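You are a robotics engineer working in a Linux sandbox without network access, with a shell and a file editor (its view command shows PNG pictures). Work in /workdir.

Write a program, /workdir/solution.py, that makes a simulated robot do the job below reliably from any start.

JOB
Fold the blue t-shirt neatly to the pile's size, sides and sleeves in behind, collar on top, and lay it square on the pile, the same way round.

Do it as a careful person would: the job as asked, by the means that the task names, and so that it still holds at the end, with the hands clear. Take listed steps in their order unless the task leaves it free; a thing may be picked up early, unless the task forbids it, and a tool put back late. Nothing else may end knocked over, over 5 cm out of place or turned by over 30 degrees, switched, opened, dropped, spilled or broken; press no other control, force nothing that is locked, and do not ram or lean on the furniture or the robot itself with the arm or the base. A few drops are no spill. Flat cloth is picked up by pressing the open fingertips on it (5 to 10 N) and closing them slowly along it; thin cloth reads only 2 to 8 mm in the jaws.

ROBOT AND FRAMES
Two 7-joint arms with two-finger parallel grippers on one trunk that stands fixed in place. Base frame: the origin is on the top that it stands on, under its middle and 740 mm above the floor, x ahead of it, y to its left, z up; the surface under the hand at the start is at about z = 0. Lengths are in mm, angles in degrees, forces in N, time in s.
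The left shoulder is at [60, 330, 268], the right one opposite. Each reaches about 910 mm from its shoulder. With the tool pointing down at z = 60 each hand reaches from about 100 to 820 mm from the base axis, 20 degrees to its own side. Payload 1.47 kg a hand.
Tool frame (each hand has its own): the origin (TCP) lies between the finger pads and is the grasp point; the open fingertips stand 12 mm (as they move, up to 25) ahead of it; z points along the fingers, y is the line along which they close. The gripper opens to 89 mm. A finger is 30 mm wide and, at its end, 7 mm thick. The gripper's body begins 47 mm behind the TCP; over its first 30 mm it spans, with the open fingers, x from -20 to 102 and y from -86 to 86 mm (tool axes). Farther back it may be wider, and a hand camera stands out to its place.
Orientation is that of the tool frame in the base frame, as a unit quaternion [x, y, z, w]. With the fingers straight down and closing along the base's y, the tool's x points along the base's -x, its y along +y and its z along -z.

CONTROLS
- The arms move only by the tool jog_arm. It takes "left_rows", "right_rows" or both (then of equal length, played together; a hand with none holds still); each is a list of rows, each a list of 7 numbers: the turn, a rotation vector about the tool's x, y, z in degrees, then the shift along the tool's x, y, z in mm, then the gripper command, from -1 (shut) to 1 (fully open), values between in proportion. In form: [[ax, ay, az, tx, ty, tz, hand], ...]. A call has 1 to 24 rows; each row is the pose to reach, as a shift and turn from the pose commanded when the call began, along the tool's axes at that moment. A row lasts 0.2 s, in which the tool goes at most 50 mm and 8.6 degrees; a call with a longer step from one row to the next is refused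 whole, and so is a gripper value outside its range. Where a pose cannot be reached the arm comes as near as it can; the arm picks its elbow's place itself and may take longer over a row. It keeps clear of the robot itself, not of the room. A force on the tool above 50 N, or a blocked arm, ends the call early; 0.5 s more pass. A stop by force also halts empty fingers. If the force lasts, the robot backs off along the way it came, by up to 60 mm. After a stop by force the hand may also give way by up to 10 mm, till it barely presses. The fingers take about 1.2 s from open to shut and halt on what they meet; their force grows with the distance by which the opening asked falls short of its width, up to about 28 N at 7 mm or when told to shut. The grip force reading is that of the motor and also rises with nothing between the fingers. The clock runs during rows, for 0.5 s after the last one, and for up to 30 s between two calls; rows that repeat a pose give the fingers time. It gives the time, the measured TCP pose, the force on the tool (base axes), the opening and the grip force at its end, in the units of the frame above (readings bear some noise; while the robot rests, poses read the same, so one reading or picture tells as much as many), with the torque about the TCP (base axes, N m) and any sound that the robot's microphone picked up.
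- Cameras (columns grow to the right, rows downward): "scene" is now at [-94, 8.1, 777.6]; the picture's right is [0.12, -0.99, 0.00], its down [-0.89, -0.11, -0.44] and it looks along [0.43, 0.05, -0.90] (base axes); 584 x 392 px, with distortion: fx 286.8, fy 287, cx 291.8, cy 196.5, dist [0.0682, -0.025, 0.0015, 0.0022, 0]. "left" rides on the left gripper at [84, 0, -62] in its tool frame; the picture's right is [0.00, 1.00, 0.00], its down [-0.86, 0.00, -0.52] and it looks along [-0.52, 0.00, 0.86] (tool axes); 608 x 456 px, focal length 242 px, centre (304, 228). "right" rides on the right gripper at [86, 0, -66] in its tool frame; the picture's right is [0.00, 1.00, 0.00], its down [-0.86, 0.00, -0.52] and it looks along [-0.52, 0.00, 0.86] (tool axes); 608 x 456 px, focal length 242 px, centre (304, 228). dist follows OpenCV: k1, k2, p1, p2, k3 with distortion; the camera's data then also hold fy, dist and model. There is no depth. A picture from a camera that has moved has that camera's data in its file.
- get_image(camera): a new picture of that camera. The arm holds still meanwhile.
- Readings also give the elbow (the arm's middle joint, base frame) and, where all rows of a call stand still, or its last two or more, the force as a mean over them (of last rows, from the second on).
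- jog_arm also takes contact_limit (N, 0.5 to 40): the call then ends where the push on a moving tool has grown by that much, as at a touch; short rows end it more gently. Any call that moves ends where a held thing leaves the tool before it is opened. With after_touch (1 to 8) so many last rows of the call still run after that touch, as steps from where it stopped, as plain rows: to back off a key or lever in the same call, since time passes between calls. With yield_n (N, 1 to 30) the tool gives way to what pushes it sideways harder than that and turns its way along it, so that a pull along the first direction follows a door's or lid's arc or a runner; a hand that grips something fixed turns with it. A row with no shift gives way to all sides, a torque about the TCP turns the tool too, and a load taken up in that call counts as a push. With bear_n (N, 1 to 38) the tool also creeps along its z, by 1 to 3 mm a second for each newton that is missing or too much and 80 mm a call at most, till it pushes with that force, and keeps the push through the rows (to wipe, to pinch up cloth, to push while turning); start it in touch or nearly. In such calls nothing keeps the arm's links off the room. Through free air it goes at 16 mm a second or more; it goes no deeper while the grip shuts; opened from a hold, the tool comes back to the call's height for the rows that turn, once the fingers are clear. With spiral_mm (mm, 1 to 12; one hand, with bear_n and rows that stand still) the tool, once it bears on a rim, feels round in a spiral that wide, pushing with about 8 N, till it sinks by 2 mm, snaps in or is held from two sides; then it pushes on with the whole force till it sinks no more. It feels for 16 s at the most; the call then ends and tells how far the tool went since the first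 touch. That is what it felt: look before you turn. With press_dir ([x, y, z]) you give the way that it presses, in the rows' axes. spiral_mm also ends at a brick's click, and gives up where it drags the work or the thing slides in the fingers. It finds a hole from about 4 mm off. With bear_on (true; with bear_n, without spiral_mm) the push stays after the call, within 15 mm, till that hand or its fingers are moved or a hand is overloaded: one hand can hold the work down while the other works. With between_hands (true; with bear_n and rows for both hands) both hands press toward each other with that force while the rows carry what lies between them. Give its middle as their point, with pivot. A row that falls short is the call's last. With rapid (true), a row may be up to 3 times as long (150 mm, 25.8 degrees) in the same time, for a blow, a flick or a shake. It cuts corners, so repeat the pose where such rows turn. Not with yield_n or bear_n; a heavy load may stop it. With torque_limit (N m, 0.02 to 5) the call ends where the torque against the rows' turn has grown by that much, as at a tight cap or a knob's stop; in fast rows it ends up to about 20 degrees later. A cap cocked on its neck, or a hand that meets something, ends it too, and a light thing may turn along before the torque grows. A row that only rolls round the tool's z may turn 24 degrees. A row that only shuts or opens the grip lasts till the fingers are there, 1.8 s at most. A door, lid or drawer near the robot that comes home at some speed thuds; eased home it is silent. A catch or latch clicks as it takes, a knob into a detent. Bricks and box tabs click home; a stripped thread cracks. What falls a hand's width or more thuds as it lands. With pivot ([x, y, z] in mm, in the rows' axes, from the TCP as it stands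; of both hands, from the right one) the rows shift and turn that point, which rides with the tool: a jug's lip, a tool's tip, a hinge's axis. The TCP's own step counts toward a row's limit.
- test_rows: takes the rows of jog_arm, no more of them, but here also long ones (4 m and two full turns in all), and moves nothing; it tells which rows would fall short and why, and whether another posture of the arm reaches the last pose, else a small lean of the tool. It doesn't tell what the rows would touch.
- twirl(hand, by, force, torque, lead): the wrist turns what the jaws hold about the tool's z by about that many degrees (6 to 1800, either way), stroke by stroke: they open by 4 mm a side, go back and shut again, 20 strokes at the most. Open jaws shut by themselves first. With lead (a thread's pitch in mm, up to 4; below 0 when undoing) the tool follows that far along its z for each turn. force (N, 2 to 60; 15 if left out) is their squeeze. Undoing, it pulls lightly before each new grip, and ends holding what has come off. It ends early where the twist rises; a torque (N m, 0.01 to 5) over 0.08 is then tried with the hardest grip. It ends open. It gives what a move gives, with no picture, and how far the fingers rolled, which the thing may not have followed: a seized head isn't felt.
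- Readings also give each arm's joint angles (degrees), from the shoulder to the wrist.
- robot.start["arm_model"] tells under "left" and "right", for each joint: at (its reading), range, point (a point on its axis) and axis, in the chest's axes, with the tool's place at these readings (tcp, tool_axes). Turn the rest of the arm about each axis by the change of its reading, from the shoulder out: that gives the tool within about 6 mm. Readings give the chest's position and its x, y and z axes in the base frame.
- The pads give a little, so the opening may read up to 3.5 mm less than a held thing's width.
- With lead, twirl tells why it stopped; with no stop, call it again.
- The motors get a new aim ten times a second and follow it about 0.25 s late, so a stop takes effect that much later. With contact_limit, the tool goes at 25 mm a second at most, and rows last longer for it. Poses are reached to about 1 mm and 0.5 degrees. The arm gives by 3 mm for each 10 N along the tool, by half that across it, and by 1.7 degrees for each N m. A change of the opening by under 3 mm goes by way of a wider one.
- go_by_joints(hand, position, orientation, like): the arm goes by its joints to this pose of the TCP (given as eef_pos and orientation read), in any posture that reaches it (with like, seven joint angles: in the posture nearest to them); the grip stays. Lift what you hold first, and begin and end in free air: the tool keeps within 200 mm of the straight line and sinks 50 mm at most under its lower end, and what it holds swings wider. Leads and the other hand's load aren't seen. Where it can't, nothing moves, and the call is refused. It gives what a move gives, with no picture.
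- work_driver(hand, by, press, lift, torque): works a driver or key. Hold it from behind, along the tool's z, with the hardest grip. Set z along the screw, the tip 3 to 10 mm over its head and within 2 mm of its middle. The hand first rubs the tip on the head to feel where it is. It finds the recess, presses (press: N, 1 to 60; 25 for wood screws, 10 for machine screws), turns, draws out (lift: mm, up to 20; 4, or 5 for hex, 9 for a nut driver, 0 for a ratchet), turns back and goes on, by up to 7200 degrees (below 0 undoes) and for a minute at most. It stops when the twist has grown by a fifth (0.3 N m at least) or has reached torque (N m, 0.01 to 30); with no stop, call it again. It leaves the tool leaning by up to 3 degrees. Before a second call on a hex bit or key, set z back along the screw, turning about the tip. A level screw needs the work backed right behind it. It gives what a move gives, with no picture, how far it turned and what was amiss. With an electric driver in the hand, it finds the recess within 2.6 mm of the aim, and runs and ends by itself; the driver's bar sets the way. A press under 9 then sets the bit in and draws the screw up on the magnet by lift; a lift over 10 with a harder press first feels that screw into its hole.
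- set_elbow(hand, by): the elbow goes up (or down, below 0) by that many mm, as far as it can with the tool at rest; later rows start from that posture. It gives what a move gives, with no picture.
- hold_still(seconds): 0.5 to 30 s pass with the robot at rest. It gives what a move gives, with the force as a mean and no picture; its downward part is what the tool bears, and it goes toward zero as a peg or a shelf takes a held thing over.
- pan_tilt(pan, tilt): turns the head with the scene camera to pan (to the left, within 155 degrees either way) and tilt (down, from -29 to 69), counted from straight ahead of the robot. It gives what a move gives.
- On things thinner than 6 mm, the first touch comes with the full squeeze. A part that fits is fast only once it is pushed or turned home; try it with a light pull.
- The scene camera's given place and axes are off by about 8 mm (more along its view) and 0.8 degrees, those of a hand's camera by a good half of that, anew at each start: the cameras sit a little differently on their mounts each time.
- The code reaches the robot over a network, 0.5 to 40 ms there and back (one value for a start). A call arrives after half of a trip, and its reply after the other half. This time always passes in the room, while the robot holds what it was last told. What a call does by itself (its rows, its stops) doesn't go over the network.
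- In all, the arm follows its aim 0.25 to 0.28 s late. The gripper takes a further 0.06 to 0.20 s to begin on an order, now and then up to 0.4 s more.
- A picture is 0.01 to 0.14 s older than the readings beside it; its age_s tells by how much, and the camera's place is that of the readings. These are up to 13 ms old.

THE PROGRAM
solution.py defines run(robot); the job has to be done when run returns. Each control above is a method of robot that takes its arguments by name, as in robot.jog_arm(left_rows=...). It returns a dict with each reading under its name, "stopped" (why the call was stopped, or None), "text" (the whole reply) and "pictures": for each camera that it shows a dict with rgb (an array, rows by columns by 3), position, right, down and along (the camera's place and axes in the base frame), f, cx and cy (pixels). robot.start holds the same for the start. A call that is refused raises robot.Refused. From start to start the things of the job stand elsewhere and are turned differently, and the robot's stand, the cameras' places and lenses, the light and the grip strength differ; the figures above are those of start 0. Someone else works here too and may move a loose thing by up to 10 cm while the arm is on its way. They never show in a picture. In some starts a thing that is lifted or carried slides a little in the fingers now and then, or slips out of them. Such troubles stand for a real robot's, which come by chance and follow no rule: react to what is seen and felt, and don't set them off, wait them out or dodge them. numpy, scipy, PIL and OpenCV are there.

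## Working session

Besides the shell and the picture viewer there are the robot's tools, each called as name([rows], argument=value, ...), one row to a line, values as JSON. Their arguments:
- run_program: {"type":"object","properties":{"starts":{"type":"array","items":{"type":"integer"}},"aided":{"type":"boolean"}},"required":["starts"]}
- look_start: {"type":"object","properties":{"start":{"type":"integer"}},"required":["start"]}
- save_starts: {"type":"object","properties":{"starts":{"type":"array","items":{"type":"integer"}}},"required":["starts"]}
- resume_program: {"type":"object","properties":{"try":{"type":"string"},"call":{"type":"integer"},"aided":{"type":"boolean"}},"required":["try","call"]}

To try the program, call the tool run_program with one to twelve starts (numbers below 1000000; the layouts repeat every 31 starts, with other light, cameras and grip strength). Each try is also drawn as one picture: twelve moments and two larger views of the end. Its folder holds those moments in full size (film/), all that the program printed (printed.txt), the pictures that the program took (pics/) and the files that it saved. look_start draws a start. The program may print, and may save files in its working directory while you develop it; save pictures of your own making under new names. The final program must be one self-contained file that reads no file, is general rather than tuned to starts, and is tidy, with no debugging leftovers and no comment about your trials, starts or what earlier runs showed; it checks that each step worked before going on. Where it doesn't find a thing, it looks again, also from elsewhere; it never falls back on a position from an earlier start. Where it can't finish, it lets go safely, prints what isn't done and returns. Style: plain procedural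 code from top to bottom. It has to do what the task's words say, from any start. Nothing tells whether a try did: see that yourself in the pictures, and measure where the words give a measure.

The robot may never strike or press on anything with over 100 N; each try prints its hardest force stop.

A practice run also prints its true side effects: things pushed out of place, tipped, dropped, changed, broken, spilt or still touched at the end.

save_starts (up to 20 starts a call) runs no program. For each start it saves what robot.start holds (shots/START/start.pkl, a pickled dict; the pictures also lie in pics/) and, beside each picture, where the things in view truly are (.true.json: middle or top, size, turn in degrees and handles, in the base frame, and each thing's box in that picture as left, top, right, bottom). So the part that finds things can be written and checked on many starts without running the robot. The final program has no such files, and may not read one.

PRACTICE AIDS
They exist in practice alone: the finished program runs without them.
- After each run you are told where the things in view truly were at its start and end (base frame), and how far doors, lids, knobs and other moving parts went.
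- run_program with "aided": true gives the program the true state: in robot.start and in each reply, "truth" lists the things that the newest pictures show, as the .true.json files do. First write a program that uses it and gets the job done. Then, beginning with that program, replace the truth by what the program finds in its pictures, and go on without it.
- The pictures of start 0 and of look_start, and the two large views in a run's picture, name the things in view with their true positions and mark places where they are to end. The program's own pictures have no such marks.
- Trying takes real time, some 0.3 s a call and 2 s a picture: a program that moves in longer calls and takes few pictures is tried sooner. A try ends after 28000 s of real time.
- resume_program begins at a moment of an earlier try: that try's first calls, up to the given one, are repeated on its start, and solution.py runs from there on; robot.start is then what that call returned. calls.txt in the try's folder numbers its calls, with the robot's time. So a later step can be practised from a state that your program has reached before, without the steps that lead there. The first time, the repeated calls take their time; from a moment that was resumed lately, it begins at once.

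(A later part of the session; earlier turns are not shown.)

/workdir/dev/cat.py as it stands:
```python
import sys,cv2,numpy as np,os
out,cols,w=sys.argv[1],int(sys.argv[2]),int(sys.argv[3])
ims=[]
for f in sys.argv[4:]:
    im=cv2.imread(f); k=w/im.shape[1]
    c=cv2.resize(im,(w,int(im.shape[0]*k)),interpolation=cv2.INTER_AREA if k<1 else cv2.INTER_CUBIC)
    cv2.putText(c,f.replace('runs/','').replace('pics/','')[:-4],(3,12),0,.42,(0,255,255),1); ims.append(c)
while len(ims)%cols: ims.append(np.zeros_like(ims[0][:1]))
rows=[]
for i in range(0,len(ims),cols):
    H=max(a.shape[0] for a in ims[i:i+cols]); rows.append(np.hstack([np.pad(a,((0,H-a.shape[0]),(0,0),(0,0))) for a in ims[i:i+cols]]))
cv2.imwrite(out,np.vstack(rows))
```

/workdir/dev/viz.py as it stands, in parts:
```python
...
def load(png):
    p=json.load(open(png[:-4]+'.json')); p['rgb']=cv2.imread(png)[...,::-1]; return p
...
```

run_program(starts=[5,7,14,19,21,25,10,18], aided=true)

```text
start 5: the program ran to its end; ended at 22 s after 13 calls; force stops 0; side effects: none; picture: runs/011_start5/film.png
truly, at the start (base frame, mm): blue t-shirt middle [323.0, -63.0, 2.0], its own corners (two of the hem, then the upper outer ends) [[100.0, 60.0, 2.0], [139.0, -239.0, 3.0], [452.0, -279.0, 3.0], [394.0, 178.0, 3.0]], the middle of its top edge [501.0, -41.0, 2.0], 100% lying open; folded blue t-shirt middle [287.0, 383.0, 51.0], turned -90.0 degrees; folded blue t-shirt middle [282.0, 384.0, 30.0], turned -89.0 degrees; folded blue t-shirt middle [288.0, 378.0, 10.0], turned -91.0 degrees
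truly, at the end (base frame, mm): blue t-shirt middle [323.0, -63.0, 2.0], its own corners (two of the hem, then the upper outer ends) [[100.0, 60.0, 2.0], [139.0, -239.0, 3.0], [452.0, -279.0, 3.0], [394.0, 178.0, 3.0]], the middle of its top edge [501.0, -41.0, 2.0], 100% lying open; folded blue t-shirt middle [287.0, 383.0, 51.0], turned -90.0 degrees; folded blue t-shirt middle [282.0, 384.0, 30.0], turned -89.0 degrees; folded blue t-shirt middle [288.0, 378.0, 10.0], turned -91.0 degrees; safety goggles middle [384.0, 755.0, 247.0], turned -90.0 degrees

start 7: the program ran to its end; ended at 26 s after 13 calls; force stops 0; side effects: none; picture: runs/011_start7/film.png
truly, at the start (base frame, mm): blue t-shirt middle [315.0, 63.0, 2.0], its own corners (two of the hem, then the upper outer ends) [[83.0, 169.0, 2.0], [145.0, -126.0, 2.0], [460.0, -142.0, 3.0], [367.0, 309.0, 3.0]], the middle of its top edge [491.0, 99.0, 2.0], 100% lying open; folded blue t-shirt middle [287.0, 483.0, 51.0], turned -90.0 degrees; folded blue t-shirt middle [288.0, 478.0, 10.0], turned -91.0 degrees; safety goggles middle [384.0, 855.0, 247.0], turned -90.0 degrees
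truly, at the end (base frame, mm): blue t-shirt middle [315.0, 63.0, 2.0], its own corners (two of the hem, then the upper outer ends) [[83.0, 169.0, 2.0], [145.0, -126.0, 2.0], [460.0, -142.0, 3.0], [367.0, 309.0, 3.0]], the middle of its top edge [491.0, 99.0, 2.0], 100% lying open; folded blue t-shirt middle [287.0, 483.0, 51.0], turned -90.0 degrees; folded blue t-shirt middle [282.0, 484.0, 30.0], turned -89.0 degrees; folded blue t-shirt middle [288.0, 478.0, 10.0], turned -91.0 degrees; safety goggles middle [384.0, 855.0, 247.0], turned -90.0 degrees

start 14: the program ran to its end; ended at 22 s after 13 calls; force stops 0; side effects: none; picture: runs/011_start14/film.png
truly, at the start (base frame, mm): blue t-shirt middle [283.0, -14.0, 2.0], its own corners (two of the hem, then the upper outer ends) [[49.0, 88.0, 2.0], [116.0, -206.0, 3.0], [432.0, -216.0, 3.0], [330.0, 233.0, 3.0]], the middle of its top edge [458.0, 26.0, 2.0], 100% lying open; folded blue t-shirt middle [287.0, 433.0, 51.0], turned -90.0 degrees; folded blue t-shirt middle [282.0, 434.0, 30.0], turned -89.0 degrees; folded blue t-shirt middle [288.0, 428.0, 10.0], turned -91.0 degrees
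truly, at the end (base frame, mm): blue t-shirt middle [283.0, -14.0, 2.0], its own corners (two of the hem, then the upper outer ends) [[49.0, 88.0, 2.0], [116.0, -206.0, 3.0], [432.0, -216.0, 3.0], [330.0, 233.0, 3.0]], the middle of its top edge [458.0, 26.0, 2.0], 100% lying open; folded blue t-shirt middle [287.0, 433.0, 51.0], turned -90.0 degrees; folded blue t-shirt middle [282.0, 434.0, 30.0], turned -89.0 degrees; folded blue t-shirt middle [288.0, 428.0, 10.0], turned -91.0 degrees; safety goggles middle [384.0, 805.0, 247.0], turned -90.0 degrees

start 19: the program crashed; ended at 0 s after 1 calls; force stops 0; side effects: none; picture: runs/011_start19/film.png
truly, at the start (base frame, mm): blue t-shirt middle [276.0, 41.0, 2.0], its own corners (two of the hem, then the upper outer ends) [[29.0, 99.0, 2.0], [147.0, -178.0, 2.0], [460.0, -131.0, 3.0], [278.0, 292.0, 3.0]], the middle of its top edge [442.0, 112.0, 2.0], 100% lying open; folded blue t-shirt middle [237.0, 483.0, 51.0], turned -90.0 degrees; folded blue t-shirt middle [238.0, 478.0, 10.0], turned -91.0 degrees
truly, at the end (base frame, mm): blue t-shirt middle [276.0, 41.0, 2.0], its own corners (two of the hem, then the upper outer ends) [[29.0, 99.0, 2.0], [147.0, -178.0, 2.0], [460.0, -131.0, 3.0], [278.0, 292.0, 3.0]], the middle of its top edge [442.0, 112.0, 2.0], 100% lying open; folded blue t-shirt middle [237.0, 483.0, 51.0], turned -90.0 degrees; folded blue t-shirt middle [238.0, 478.0, 10.0], turned -91.0 degrees
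Traceback (most recent call last):
  File "solution.py", line 116, in run
    for h in HANDS: home(h,[450,150*SG[h],330],0,-22)
                    ~~~~^^^^^^^^^^^^^^^^^^^^^^^^^^^^^
  File "solution.py", line 66, in home
    note(S['robot'].go_by_joints(hand=h,position=(np.array(p)-TIP*R.apply([0,0,1])).tolist(),orientation=R.as_quat().tolist(),like=like))
         ~~~~~~~~~~~~~~~~~~~~~~~^^^^^^^^^^^^^^^^^^^^^^^^^^^^^^^^^^^^^^^^^^^^^^^^^^^^^^^^^^^^^^^^^^^^^^^^^^^^^^^^^^^^^^^^^^^^^^^^^^^^^^^^
Refused: it found no way there; nothing moved

start 21: the program ran to its end; ended at 23 s after 13 calls; force stops 0; side effects: none; picture: runs/011_start21/film.png
truly, at the start (base frame, mm): blue t-shirt middle [278.0, -74.0, 2.0], its own corners (two of the hem, then the upper outer ends) [[137.0, 138.0, 2.0], [35.0, -145.0, 2.0], [295.0, -324.0, 3.0], [452.0, 108.0, 3.0]], the middle of its top edge [448.0, -135.0, 2.0], 100% lying open; folded blue t-shirt middle [287.0, 383.0, 51.0], turned -90.0 degrees; folded blue t-shirt middle [282.0, 384.0, 30.0], turned -89.0 degrees; folded blue t-shirt middle [288.0, 378.0, 10.0], turned -91.0 degrees
truly, at the end (base frame, mm): blue t-shirt middle [278.0, -74.0, 2.0], its own corners (two of the hem, then the upper outer ends) [[137.0, 138.0, 2.0], [35.0, -145.0, 2.0], [295.0, -324.0, 3.0], [452.0, 108.0, 3.0]], the middle of its top edge [448.0, -135.0, 2.0], 100% lying open; folded blue t-shirt middle [287.0, 383.0, 51.0], turned -90.0 degrees; folded blue t-shirt middle [282.0, 384.0, 30.0], turned -89.0 degrees; folded blue t-shirt middle [288.0, 378.0, 10.0], turned -91.0 degrees; safety goggles middle [384.0, 755.0, 247.0], turned -90.0 degrees

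start 25: the program ran to its end; ended at 22 s after 13 calls; force stops 0; side effects: none; picture: runs/011_start25/film.png
truly, at the start (base frame, mm): blue t-shirt middle [301.0, -89.0, 2.0], its own corners (two of the hem, then the upper outer ends) [[166.0, 126.0, 2.0], [56.0, -154.0, 2.0], [311.0, -340.0, 3.0], [480.0, 88.0, 3.0]], the middle of its top edge [469.0, -155.0, 2.0], 100% lying open; folded blue t-shirt middle [287.0, 333.0, 51.0], turned -90.0 degrees; folded blue t-shirt middle [282.0, 334.0, 30.0], turned -89.0 degrees; folded blue t-shirt middle [288.0, 328.0, 10.0], turned -91.0 degrees
truly, at the end (base frame, mm): blue t-shirt middle [301.0, -89.0, 2.0], its own corners (two of the hem, then the upper outer ends) [[166.0, 126.0, 2.0], [56.0, -154.0, 2.0], [311.0, -340.0, 3.0], [480.0, 88.0, 3.0]], the middle of its top edge [469.0, -155.0, 2.0], 100% lying open; folded blue t-shirt middle [287.0, 333.0, 51.0], turned -90.0 degrees; folded blue t-shirt middle [282.0, 334.0, 30.0], turned -89.0 degrees; folded blue t-shirt middle [288.0, 328.0, 10.0], turned -91.0 degrees; safety goggles middle [384.0, 705.0, 247.0], turned -90.0 degrees

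start 10: the program ran to its end; ended at 27 s after 13 calls; force stops 0; side effects: none; picture: runs/011_start10/film.png
truly, at the start (base frame, mm): blue t-shirt middle [260.0, 80.0, 2.0], its own corners (two of the hem, then the upper outer ends) [[60.0, 237.0, 2.0], [50.0, -63.0, 3.0], [353.0, -154.0, 3.0], [369.0, 306.0, 3.0]], the middle of its top edge [440.0, 74.0, 2.0], 100% lying open; folded blue t-shirt middle [287.0, 483.0, 51.0], turned -90.0 degrees; folded blue t-shirt middle [282.0, 484.0, 30.0], turned -89.0 degrees; folded blue t-shirt middle [288.0, 478.0, 10.0], turned -91.0 degrees
truly, at the end (base frame, mm): blue t-shirt middle [260.0, 80.0, 2.0], its own corners (two of the hem, then the upper outer ends) [[60.0, 237.0, 2.0], [50.0, -63.0, 3.0], [353.0, -154.0, 3.0], [369.0, 306.0, 3.0]], the middle of its top edge [440.0, 74.0, 2.0], 100% lying open; folded blue t-shirt middle [287.0, 483.0, 51.0], turned -90.0 degrees; folded blue t-shirt middle [282.0, 484.0, 30.0], turned -89.0 degrees; folded blue t-shirt middle [288.0, 478.0, 10.0], turned -91.0 degrees; safety goggles middle [384.0, 855.0, 247.0], turned -90.0 degrees

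start 18: the program ran to its end; ended at 23 s after 13 calls; force stops 0; side effects: none; picture: runs/011_start18/film.png
truly, at the start (base frame, mm): blue t-shirt middle [269.0, -26.0, 2.0], its own corners (two of the hem, then the upper outer ends) [[113.0, 174.0, 2.0], [31.0, -115.0, 2.0], [304.0, -275.0, 3.0], [429.0, 168.0, 3.0]], the middle of its top edge [443.0, -75.0, 2.0], 100% lying open; folded blue t-shirt middle [287.0, 383.0, 51.0], turned -90.0 degrees; folded blue t-shirt middle [282.0, 384.0, 30.0], turned -89.0 degrees; folded blue t-shirt middle [288.0, 378.0, 10.0], turned -91.0 degrees
truly, at the end (base frame, mm): blue t-shirt middle [269.0, -26.0, 2.0], its own corners (two of the hem, then the upper outer ends) [[113.0, 174.0, 2.0], [31.0, -115.0, 2.0], [304.0, -275.0, 3.0], [429.0, 168.0, 3.0]], the middle of its top edge [443.0, -75.0, 2.0], 100% lying open; folded blue t-shirt middle [287.0, 383.0, 51.0], turned -90.0 degrees; folded blue t-shirt middle [282.0, 384.0, 30.0], turned -89.0 degrees; folded blue t-shirt middle [288.0, 378.0, 10.0], turned -91.0 degrees; safety goggles middle [384.0, 755.0, 247.0], turned -90.0 degrees
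```

```bash
cd /workdir; python3 dev/cat.py m1.png 6 290 $(for i in 14 19 10; do ls runs/011_start$i/pics/*.png | tail -n +4; done)
```

```text
(no output)
```

View /workdir/m1.png

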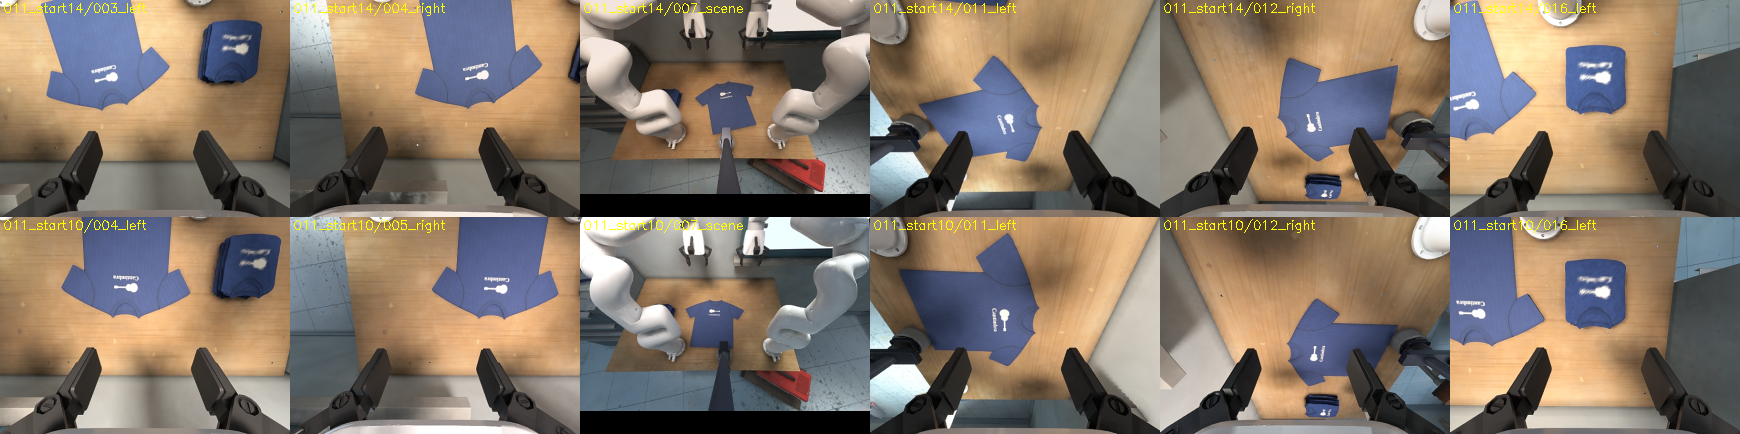

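```bash
cd /workdir; ls; ls dev runs | head -120; cat dev/lib.py
```

```text
dev
m1.png
m2.png
pics
runs
shots
solution.py
start0
dev:
cat.py
clear.py
e1.py
e2.py
e3.py
e4.py
e5.py
e6.py
e7.py
kin.py
lib.py
mont.py
viz.py

runs:
002_start1
004_start2
005_start2
006_start0
007_start0
007_start1
007_start2
007_start3
008_start0
008_start1
008_start2
008_start3
008_start4
008_start5
008_start8
008_start9
009_start0
009_start1
009_start2
009_start3
009_start4
009_start5
009_start8
009_start9
010_start0
010_start1
010_start11
010_start2
010_start3
010_start4
010_start5
010_start6
010_start8
010_start9
011_start10
011_start14
011_start18
011_start19
011_start21
011_start25
011_start5
011_start7
import numpy as np, cv2, time
from scipy.spatial.transform import Rotation as Rot
HANDS=("left","right")
SG={'left':1,'right':-1}
DOWN=Rot.from_quat([0,1,0,0])
TIP=25.0
S={}
def note(r):
    S.setdefault('r',{}).update(r)
    return r
def attitude(yaw,pitch=0,roll=0):
    # pitch>0: fingers point ahead (+x); roll>0: fingers point left (+y)
    return Rot.from_rotvec([roll,-pitch,0],degrees=True)*Rot.from_euler('z',yaw,degrees=True)*DOWN
def rot(h): return Rot.from_quat(S['r'][h+'_orientation'])
def tcp(h): return np.array(S['r'][h+'_eef_pos'],float)
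def tip(h): return tcp(h)+TIP*rot(h).apply([0,0,1])
KEYS=('x','y','z','yaw','pitch','roll','w')
def begin(robot):
    S['robot']=robot; note(robot.start); S['t0']=time.time(); S['aim']={}
    for h in HANDS:
        x=rot(h).apply([-1,0,0]); yaw=np.degrees(np.arctan2(x[1],x[0]))
        if SG[h]*yaw<-45: yaw+=360*SG[h]
        w=robot.start[h+'_grip_width']
        S['aim'][h]=np.r_[tip(h),yaw,0,0,w if w>16 else 0]
def row(h,a):
    R0=rot(h); R=attitude(*a[3:6])
    return [*(R0.inv()*R).as_rotvec(degrees=True).tolist(),*R0.inv().apply(a[:3]-TIP*R.apply([0,0,1])-tcp(h)).tolist(),float(np.clip(a[6]/44.5-1,-1,1))]
def show(tag=''):
    r=S['r']
    print(f"[{tag}] t={r['time_s']}",*[f"{h[0].upper()} {np.round(tip(h)).astype(int).tolist()} w{r[h+'_grip_width']}".replace(', ',',') for h in HANDS])
def play(track,**kw):
    n=len(next(iter(track.values())))
    k=int(np.ceil(n/22)); m=int(np.ceil(n/k))
    for i in range(0,n,m):
        r=note(S['robot'].jog_arm(**{h+'_rows':[row(h,a) for a in t[i:i+m]] for h,t in track.items()},**kw))
        for h,t in track.items():
            S['aim'][h]=t[i:i+m][-1].copy()
            err=np.linalg.norm(tip(h)-S['aim'][h][:3])
            if kw or r['stopped'] or err>9:
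                if not kw: print('SHORT',h,np.round(S['aim'][h]).tolist(),np.round(tip(h)).tolist(),np.round(r[h+'_joint angles']).tolist(),r['text'].split('head pan')[-1][20:300])
                S['aim'][h][:3]=tip(h)
        if r['stopped']:
            print('STOPPED',r['stopped']); return False
    return True
def W(p=None,**k):
    if p is not None: k.update(zip('xyz',p))
    return k
def path(ways,step=30,turn=7.5,**kw):
    cur={h:S['aim'][h].copy() for h in ways}
    track={h:[] for h in ways}
    for i in range(len(next(iter(ways.values())))):
        nxt={h:np.array([ways[h][i].get(k,c) for k,c in zip(KEYS,cur[h])],float) for h in ways}
        n=max(1,*[int(np.ceil(max(np.linalg.norm((nxt[h]-cur[h])[:3])/step,np.linalg.norm((nxt[h]-cur[h])[3:6])/turn))) for h in ways])
        for h in ways:
            for k in range(1,n+1): track[h].append(np.r_[(cur[h]+k/n*(nxt[h]-cur[h]))[:6],nxt[h][6]])
        cur=nxt
    return play(track,**kw)
def both(f,**kw): return path({h:f(SG[h]) for h in HANDS},**kw)
def pic(c):
    r=note(S['robot'].get_image(camera=c))
    return r['pictures'][c]
def home(h,p,yaw,pitch=0):
    s=SG[h]; R=attitude(yaw,pitch)
    a=np.degrees(np.arctan2(p[1]-330*s,p[0]-60))
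    like=[float(-s*a),-30.,0.,135.,0.,70.,float((s*(yaw-a)+5)%360-180)]
    note(S['robot'].go_by_joints(hand=h,position=(np.array(p)-TIP*R.apply([0,0,1])).tolist(),orientation=R.as_quat().tolist(),like=like))
    S['aim'][h]=np.r_[p,yaw,pitch,0,S['aim'][h][6]].astype(float)
def unit(a): return np.array([np.cos(np.radians(a)),np.sin(np.radians(a))])
def pinch(T,op=40,force=7,z=8,n=5,stay=True):
    """T: hand -> (point under the inner finger, outward direction, yaw)"""
    path({h:[W([*(p+d*op/2),z+35],yaw=y,pitch=0,roll=0,w=op),W(z=z)] for h,(p,d,y) in T.items()},step=40)
    play({h:[S['aim'][h]]*2 for h in T},bear_n=force)
    tr={}
    for h,(p,d,y) in T.items():
        a=S['aim'][h]
        tr[h]=[a-np.r_[d*op/2*k*stay,0,0,0,0,op*k] for k in [*np.linspace(0,1,n+1)[1:],1,1]]
    play(tr,bear_n=force); show('pinch')
def shirt(): return [t for t in S['r']['truth'] if t['name']=='blue t-shirt'][0]
IDS={(307,-30):0,(316,-35):1,(260,-2):2,(328,-22):3,(254,-27):4,(323,-63):5,(302,-44):6,(315,63):7,(251,-33):8,(334,-50):9,(260,80):10,(315,-101):11}
def sid(): return IDS[tuple(int(v) for v in shirt()['centre'][:2])]
def frame():
    t=shirt(); c=np.array(t['own_corners'])[:,:2]; hem=(c[0]+c[1])/2; d=np.array(t['neck'][:2])-hem
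    a=np.degrees(np.arctan2(d[1],d[0]))
    return a,(lambda v,u: hem+v*unit(a)+u*unit(a+90))
def proj(p,P):
    P=np.asarray(P,float)-np.asarray(p['position'])
    z=P@np.asarray(p['along']); zz=np.maximum(z,1e-3)
    x=P@np.asarray(p['right'])/zz; y=P@np.asarray(p['down'])/zz
    bad=(z<=1)
    return np.where(bad,-10,p['f']*x+p['cx']),np.where(bad,-10,p.get('fy',p['f'])*y+p['cy'])
def topv(p,z=3,x0=120,x1=620,y0=-260,y1=260):
    X,Y=np.meshgrid(np.arange(x1,x0,-1.),np.arange(y1,y0,-1.),indexing='ij')
    u,v=proj(p,np.stack([X,Y,np.full_like(X,z)],-1))
    im=cv2.remap(np.ascontiguousarray(p['rgb'][...,::-1]),u.astype('f4'),v.astype('f4'),cv2.INTER_CUBIC)
    for x in range(0,700,100):
        for y in range(-400,700,100): cv2.drawMarker(im,(y1-y,x1-x),(0,255,0),0,6)
    return im
def survey(name,z=3):
    path({'left':[W([420,60,260],yaw=0,pitch=-22,roll=0,w=89)],'right':[W([420,-230,260],yaw=0,pitch=-22,roll=0,w=89)]},step=45)
    cv2.imwrite(f'top_{name}.png',topv(pic('left'),z)); truth(name)
def truth(tag=''):
    t=shirt(); print('   T',tag,*[f"{np.round(t[k]).astype(int).tolist()}".replace(' ','') for k in ('own_corners','neck','top_z')],t['lies_open'])
def flip(u=155):
    a,P=frame()
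    for h in HANDS: home(h,[380,190*SG[h],250],90*SG[h])
    v=398-(u-50)*.54-33
    pinch({h:(P(v,u*SG[h]),unit(a),a+90*SG[h]) for h in HANDS})
    both(lambda s:[W([*P(v-30,u*s),95]),W([380,u*s,275],yaw=90*s),W([470,u*s,370]),W([600,u*s,370],pitch=15)],step=25)
    w=u-5
    both(lambda s:[W([600,w*s,v+20]),W([540,w*s,v-35],pitch=20),W([400,w*s,130]),W([310,w*s,35],pitch=15),W([255,w*s,6],pitch=0)],step=20)
    both(lambda s:[W(w=20),W(x=240),W(x=200),W(w=40),W(z=45),W(x=240,z=125)],step=12)
```

```bash
cd /workdir; cat dev/e5.py; echo ------; cat dev/e6.py; echo ------; cat dev/e7.py; echo -----; cat dev/viz.py; echo ----; cat dev/kin.py; echo ----; cat dev/clear.py; echo; cat dev/cat.py; cat dev/mont.py
```

```text
def side(s,tilt,wipe,bite,uf=88):
    t=shirt(); c=np.array(t['own_corners'])[:,:2]
    a,P=S['fr']
    out=unit(a-90*s); ax=unit(a)
    near,far=('left','right') if s==1 else ('right','left')
    tipc=max(c[2:],key=lambda p:s*p[1]); hemc=max(c[:2],key=lambda p:s*p[1])
    G={near:tipc-out*(bite+12)-ax*10, far:hemc+ax*28-out*bite}
    yaw=(a%360)-180
    path({h:[W([*(G[h]+out*20),110],yaw=yaw,pitch=0,w=40)] for h in HANDS},step=40)
    pinch({h:(G[h],out,yaw) for h in HANDS})
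    ways={}
    for h in HANDS:
        rho=(G[h]-P(0,0))@out-uf
        ways[h]=[W([*(G[h]-out*(rho-2.5)*(1-np.cos(f))),2+0.7*rho*np.sin(f)+9*f/np.pi],roll=s*tilt*f/np.pi) for f in np.linspace(0,np.pi,13)[1:]]
    path(ways,step=20); show('over')
    E={h:S['aim'][h][:2].copy() for h in HANDS}
    if wipe: path({h:[W(w=22),W([*(E[h]-out*wipe),10]),W(w=40),W([*(E[h]-out*(wipe+10)),50]),W(z=120,roll=0)] for h in HANDS},step=12)
    else: path({h:[W(w=30,z=16),W([*(E[h]-out*35),35]),W(z=120,roll=0)] for h in HANDS},step=12)
def run(robot):
    begin(robot)
    tilt,wipe,bite={0:(0,35,30),1:(30,35,30),2:(30,0,30),3:(45,0,30),4:(0,35,24),5:(30,35,24),8:(0,0,30),9:(45,35,30)}[sid()]
    flip(); survey('0flip')
    S['fr']=frame()
    side(1,tilt,wipe,bite); survey('1side')
    side(-1,tilt,wipe,bite); survey('2side')
------
def run(robot):
    begin(robot)
    u,bite,mode={0:(150,28,'wide'),1:(150,28,'rise'),2:(150,28,'fast'),3:(150,28,'in'),4:(150,28,'iron'),5:(135,28,'wide'),8:(150,28,'drop'),9:(150,28,'back'),11:(135,28,'fast'),6:(150,28,'iron')}[sid()]
    a,P=frame()
    for h in HANDS: home(h,[380,190*SG[h],250],90*SG[h])
    v=398-(u-50)*.54-bite
    pinch({h:(P(v,u*SG[h]),unit(a),a+90*SG[h]) for h in HANDS},op=36)
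    both(lambda s:[W([*P(v-30,u*s),95]),W([380,u*s,275],yaw=90*s),W([470,u*s,370]),W([600,u*s,370],pitch=15)],step=25)
    w=u-3
    if mode=='drop':
        both(lambda s:[W([600,w*s,v+20]),W([540,w*s,v-35],pitch=20),W([400,w*s,150]),W([300,w*s,70],pitch=10),W([250,w*s,45],pitch=0)],step=20)
        both(lambda s:[W([235,w*s,25],w=50),W([170,w*s,15]),W(z=50),W(x=240,z=125)],step=20)
    else:
        both(lambda s:[W([600,w*s,v+20]),W([540,w*s,v-35],pitch=20),W([400,w*s,130]),W([310,w*s,35],pitch=15),W([250,w*s,7],pitch=0)],step=20)
        pic('scene'); truth('laid')
    if mode=='wide': both(lambda s:[W(w=50),W(x=185),W(z=50),W(x=240,z=125)],step=12)
    if mode=='rise': both(lambda s:[W(w=50),W(x=230),W(x=180,z=25),W(z=50),W(x=240,z=125)],step=12)
    if mode=='fast': both(lambda s:[W(w=50),W(x=205,y=(w-5)*s),W(x=160,y=(w-15)*s,z=14),W(z=50),W(x=240,z=125)],step=48)
    if mode=='in': both(lambda s:[W(w=50),W(x=245,y=(w-40)*s),W(x=170,y=75*s,z=12),W(z=50),W(x=240,z=125)],step=15)
    if mode=='back': both(lambda s:[W(w=60),W(z=50),W(x=330,y=125*s,w=0),W(z=5),W(x=170,y=110*s),W(z=50),W(x=240,z=125)],step=20)
    if mode=='iron':
        both(lambda s:[W(w=50),W(z=60)],step=20)
        path({'right':[W([490,-120,100],yaw=-90,w=0),W([520,0,40],yaw=-180),W(z=8)],'left':[W([300,150,100],yaw=45,w=0),W([370,45,40],yaw=0),W(z=20)]},step=40)
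        play({'right':[S['aim']['right']]*3},bear_n=7,bear_on=True)
        pic('scene')
        for y in (45,-45):
            path({'left':[W([365,y,30]),W(z=4)]},step=30)
            path({'left':[W(x=150),W(z=40)]},step=20); show('iron'); truth()
        path({'right':[W(z=60),W([450,-150,120],yaw=-90)],'left':[W(x=200,z=80),W([250,100,120])]},step=30)
    survey('0flip')
------
import pickle
def run(robot):
    begin(robot)
    V=[(h,robot.start['pictures'][h]) for h in HANDS]
    for h in HANDS: home(h,[450,150*SG[h],330],0,-22)
    V+=[(h,pic(h)) for h in HANDS]
    note(robot.pan_tilt(pan=0,tilt=62)); V.append(('scene',pic('scene')))
    both(lambda s:[W([380,190*s,260],pitch=0,yaw=90*s),W(yaw=270*s)],step=40,turn=8)
    V+=[(h,pic(h)) for h in HANDS]
    p=[t for t in robot.start['truth'] if t['name'].startswith('folded')][0]['centre']
    path({'left':[W([p[0]+60,p[1]-60,270],yaw=180),W([p[0]+70,p[1],270],yaw=0,pitch=-22)]},step=40,turn=8)
    V.append(('left',pic('left')))
    pickle.dump((V,robot.start['truth']),open('views.pkl','wb'))
-----
import cv2, numpy as np, json, pickle
def project(p, P):
    P=np.asarray(P,float)-np.asarray(p['position'])
    z=P@np.asarray(p['along']); zz=np.maximum(z,1e-3)
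    x=P@np.asarray(p['right'])/zz; y=P@np.asarray(p['down'])/zz
    r2=x*x+y*y
    if p.get('dist') is not None:
        k1,k2,p1,p2,k3=p['dist']; k=1+k1*r2+k2*r2**2+k3*r2**3
        x,y=x*k+2*p1*x*y+p2*(r2+2*x*x), y*k+p1*(r2+2*y*y)+2*p2*x*y
    u=p['f']*x+p['cx']; v=p.get('fy',p['f'])*y+p['cy']
    bad=(z<=1)|(r2>2.6)
    return np.where(bad,-10,u),np.where(bad,-10,v)
def top(p,z=2,x0=-150,x1=800,y0=-650,y1=750,s=1.0,grid=True):
    X,Y=np.meshgrid(np.arange(x1,x0,-s),np.arange(y1,y0,-s),indexing='ij')
    u,v=project(p,np.stack([X,Y,np.full_like(X,z,dtype=float)],-1))
    im=cv2.remap(np.ascontiguousarray(p['rgb'][...,::-1]),u.astype('f4'),v.astype('f4'),cv2.INTER_CUBIC)
    if grid:
        o=im.copy()
        for x in range(int(np.ceil(x0/100)*100),int(x1),100):
            r=int((x1-x)/s); cv2.line(o,(0,r),(im.shape[1],r),(0,255,0),1); cv2.putText(im,str(x),(2,r-2),0,.45,(0,255,255),1); cv2.putText(o,str(x),(2,r-2),0,.45,(0,255,255),1)
        for y in range(int(np.ceil(y0/100)*100),int(y1),100):
            c=int((y1-y)/s); cv2.line(o,(c,0),(c,im.shape[0]),(0,255,0),1); cv2.putText(im,str(y),(c+2,12),0,.45,(0,255,255),1); cv2.putText(o,str(y),(c+2,12),0,.45,(0,255,255),1)
        im=cv2.addWeighted(im,.75,o,.25,0)
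    return im
def load(png):
    p=json.load(open(png[:-4]+'.json')); p['rgb']=cv2.imread(png)[...,::-1]; return p
def start(i): return pickle.load(open(f'/workdir/shots/{i}/start.pkl','rb'))
----
import numpy as np,pickle
from scipy.spatial.transform import Rotation as Rot
from scipy.optimize import least_squares
M=pickle.load(open('/workdir/shots/0/start.pkl','rb'))['arm_model']
DOWN=Rot.from_quat([0,1,0,0])
def down(yaw,tilt=(0,0,0)): return Rot.from_rotvec(np.radians(tilt))*Rot.from_euler('z',yaw,degrees=True)*DOWN
def fk(h,q,pts=False):
    m=M[h]; R=np.eye(3); t=np.zeros(3); P=[]
    Rs=Rot.from_rotvec(np.array(m['axis'])*np.radians(np.array(q)-m['at'])[:,None]).as_matrix()
    for i in range(7):
        p=np.array(m['point'][i]); P.append(R@p+t+[0,0,268])
        t=R@(p-Rs[i]@p)+t; R=R@Rs[i]
    out=R@np.array(m['tcp'])+t+[0,0,268], R@np.array(m['tool_axes']).T
    return (*out,np.array(P)) if pts else out
def ik(h,p,R,q0,w=0.02):
    lo,hi=np.array(M[h]['range']).T; q0=np.clip(q0,lo+1,hi-1)
    def f(q):
        a,B=fk(h,q); return np.r_[a-p,300*(Rot.from_matrix(B)*R.inv()).as_rotvec(),w*(q-q0)]
    s=least_squares(f,q0,bounds=(lo,hi)); return np.round(s.x).astype(int),round(np.linalg.norm(s.fun[:6]),1)
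----
import sys; sys.path.insert(0,'/workdir/dev')
from kin import *
SG={'left':1,'right':-1}
def solve(h,p,yaw,tilt=(0,0,0)):
    s=SG[h]; a=np.degrees(np.arctan2(p[1]-330*s,p[0]-60))
    j7=(s*(yaw-a)+5)%360-180
    return ik(h,np.array(p,float),down(yaw,tilt),np.array([-s*a,0,0,130,0,50,j7]))
def balls(h,q):
    t,R,P=fk(h,q,1); m=M[h]
    Rs=Rot.from_rotvec(np.array(m['axis'])*np.radians(np.array(q)-m['at'])[:,None]).as_matrix()
    A=Rs[0]@Rs[1]@Rs[2]@Rs[3]; a5=A@np.array(m['axis'][4]); 
    if a5@(P[3]-P[4])<0: a5=-a5
    segs=[(P[0]-[0,0,268],P[0],62),(P[0],P[2],55),(P[2],P[3],55),(P[3],P[4]+a5*300,55),(P[4]+a5*300,P[4],50),(P[4],t-R[:,2]*270,55),(t-R[:,2]*270,t-R[:,2]*90,45)]
    B=[np.r_[a+(b-a)*k,r] for a,b,r in segs for k in np.linspace(0,1,9)]
    B+=[np.r_[t+R@[x,y,z],r] for x,y,z,r in [(85,0,-70,25),(45,0,-90,25),(0,45,-60,20),(0,-45,-60,20)]]
    return np.array(B)
def clear(L,R):
    (ql,el),(qr,er)=solve('left',*L),solve('right',*R)
    a,b=balls('left',ql),balls('right',qr)
    d=(np.linalg.norm(a[:,None,:3]-b[None,:,:3],axis=2)-a[:,None,3]-b[None,:,3]).min()
    return f"gap{d:4.0f} e{max(el,er):2.0f} j4 {ql[3]},{qr[3]} j7 {ql[6]},{qr[6]}"
def rz(a): 
    a=np.radians(a); return np.array([[np.cos(a),-np.sin(a)],[np.sin(a),np.cos(a)]])
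if __name__=='__main__':
    for r in (200,210,220): print(r,solve('left',[60+r,330,27],180))
    for th,c in [(0,(360,0)),(-30,(345,-10)),(-45,(335,-20)),(-60,(340,-30)),(-90,(355,-20))]:
        P=lambda v,u,z=27:[*(np.array(c)+rz(th)@[200-v,u]),z]
        print('theta',th)
        for s in (1,-1):
            for nm,us,uh in (('grab',210,135),('lay',-15,55)):
                A,B=P(290,s*us),P(25,s*uh)
                L,R=(A,B) if th or s==1 else (B,A)
                print('  side',s,nm,np.round(L[:2]),np.round(R[:2]),clear((L,th),(R,th+180 if th else 0)))
        for nm,v,z,u in (('hang',-30,350,155),('laid',310,27,155),('wipe',365,27,155),('half0',365,27,65),('half1',35,35,65)):
            L,R=P(v,u,z),P(v,-u,z); print('  ',nm,np.round(L[:2]),np.round(R[:2]),clear((L,th-90),(R,th+90)))

import sys,cv2,numpy as np,os
out,cols,w=sys.argv[1],int(sys.argv[2]),int(sys.argv[3])
ims=[]
for f in sys.argv[4:]:
    im=cv2.imread(f); k=w/im.shape[1]
    c=cv2.resize(im,(w,int(im.shape[0]*k)),interpolation=cv2.INTER_AREA if k<1 else cv2.INTER_CUBIC)
    cv2.putText(c,f.replace('runs/','').replace('pics/','')[:-4],(3,12),0,.42,(0,255,255),1); ims.append(c)
while len(ims)%cols: ims.append(np.zeros_like(ims[0][:1]))
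rows=[]
for i in range(0,len(ims),cols):
    H=max(a.shape[0] for a in ims[i:i+cols]); rows.append(np.hstack([np.pad(a,((0,H-a.shape[0]),(0,0),(0,0))) for a in ims[i:i+cols]]))
cv2.imwrite(out,np.vstack(rows))
import sys,cv2,numpy as np,glob,os
# usage: mont.py out cols scale files...
out,cols,sc=sys.argv[1],int(sys.argv[2]),float(sys.argv[3])
ims=[]
for f in sys.argv[4:]:
    im=cv2.imread(f); c=np.zeros((456,608,3),np.uint8)
    k=min(608/im.shape[1],456/im.shape[0])
    if k<1: im=cv2.resize(im,None,fx=k,fy=k,interpolation=cv2.INTER_AREA)
    c[:im.shape[0],:im.shape[1]]=im[:456,:608]
    c=cv2.resize(c,None,fx=sc,fy=sc,interpolation=cv2.INTER_AREA)
    cv2.putText(c,os.path.basename(f)[:-4],(3,14),0,.5,(0,255,255),1); ims.append(c)
while len(ims)%cols: ims.append(np.zeros_like(ims[0]))
cv2.imwrite(out,np.vstack([np.hstack(ims[i:i+cols]) for i in range(0,len(ims),cols)]))
```

```bash
cd /workdir; ls runs/009_start8 runs/009_start8/pics; cat runs/009_start8/calls.txt; cat runs/009_start8/printed.txt; python dev/cat.py m1.png 3 520 runs/009_start8/top_*.png; python - <<'E'
import pickle,json,glob
print(json.dumps(pickle.load(open('runs/011_start5/views.pkl','rb'))[1],indent=0)[:3000].replace('\n',' '))
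E
```

```text
runs/009_start8:
calls.txt
film
film.png
pics
printed.txt
solution.py
top_0flip.png
top_1side.png
top_2side.png

runs/009_start8/pics:
000_left.json
000_left.png
000_right.json
000_right.png
000_scene.json
000_scene.png
016_left.json
016_left.png
027_left.json
027_left.png
038_left.json
038_left.png
1 2.3 s go_by_joints
2 4.5 s go_by_joints
3 6.4 s jog_arm
4 7.3 s jog_arm
5 9.2 s jog_arm
6 12.3 s jog_arm
7 15.2 s jog_arm
8 18.8 s jog_arm
9 22.3 s jog_arm
10 27.2 s jog_arm
11 30.3 s jog_arm
12 30.3 s get_image
13 33.9 s jog_arm
14 35.7 s jog_arm
15 36.6 s jog_arm
16 38.6 s jog_arm
17 44.0 s jog_arm
18 47.1 s jog_arm
19 49.2 s jog_arm
20 49.2 s get_image
21 51.9 s jog_arm
22 53.8 s jog_arm
23 54.7 s jog_arm
24 57.1 s jog_arm
25 62.7 s jog_arm
26 65.8 s jog_arm
27 68.0 s jog_arm
28 68.0 s get_image
[pinch] t=9.2 L [380,102,2] w3.6 R [329,-202,2] w4.4
   T 0flip [[554,154,2],[558,-142,3],[252,-222,6],[247,221,4]] [182,-2,2] 18 1.0
[pinch] t=38.6 L [259,179,2] w3.9 R [527,126,2] w5.7
[over] t=44.0 L [261,0,9] w3.9 R [527,64,6] w3.6
   T 1side [[554,47,16],[560,-137,8],[258,-224,6],[255,5,21]] [182,-1,2] 32 0.78
[pinch] t=57.1 L [534,-108,2] w3.9 R [269,-181,2] w4.7
[over] t=62.7 L [530,-62,7] w3.9 R [264,1,9] w4.2
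   T 2side [[556,46,16],[556,-52,20],[255,-1,27],[255,12,17]] [182,0,2] 38 0.56
[ { "name": "blue t-shirt", "centre": [ 323.0, -63.0, 2.0 ], "corners": [ [ 394.0, 178.0, 3.0 ], [ 100.0, 60.0, 2.0 ], [ 139.0, -239.0, 3.0 ], [ 452.0, -279.0, 3.0 ] ], "top_z": 9.0, "own_corners": [ [ 100.0, 60.0, 2.0 ], [ 139.0, -239.0, 3.0 ], [ 452.0, -279.0, 3.0 ], [ 394.0, 178.0, 3.0 ] ], "lies_open": 1.0, "neck": [ 501.0, -41.0, 2.0 ] }, { "name": "folded blue t-shirt", "centre": [ 287.0, 383.0, 51.0 ], "size": [ 180.0, 199.0, 20.0 ], "yaw": -90.0, "tilt": 0, "foot_top_z": [ 41.0, 61.0 ] }, { "name": "folded blue t-shirt", "centre": [ 282.0, 384.0, 30.0 ], "size": [ 180.0, 199.0, 20.0 ], "yaw": -89.0, "tilt": 0, "foot_top_z": [ 18.0, 43.0 ] }, { "name": "folded blue t-shirt", "centre": [ 288.0, 378.0, 10.0 ], "size": [ 180.0, 199.0, 20.0 ], "yaw": -91.0, "tilt": 0, "foot_top_z": [ -2.0, 22.0 ] } ]
```

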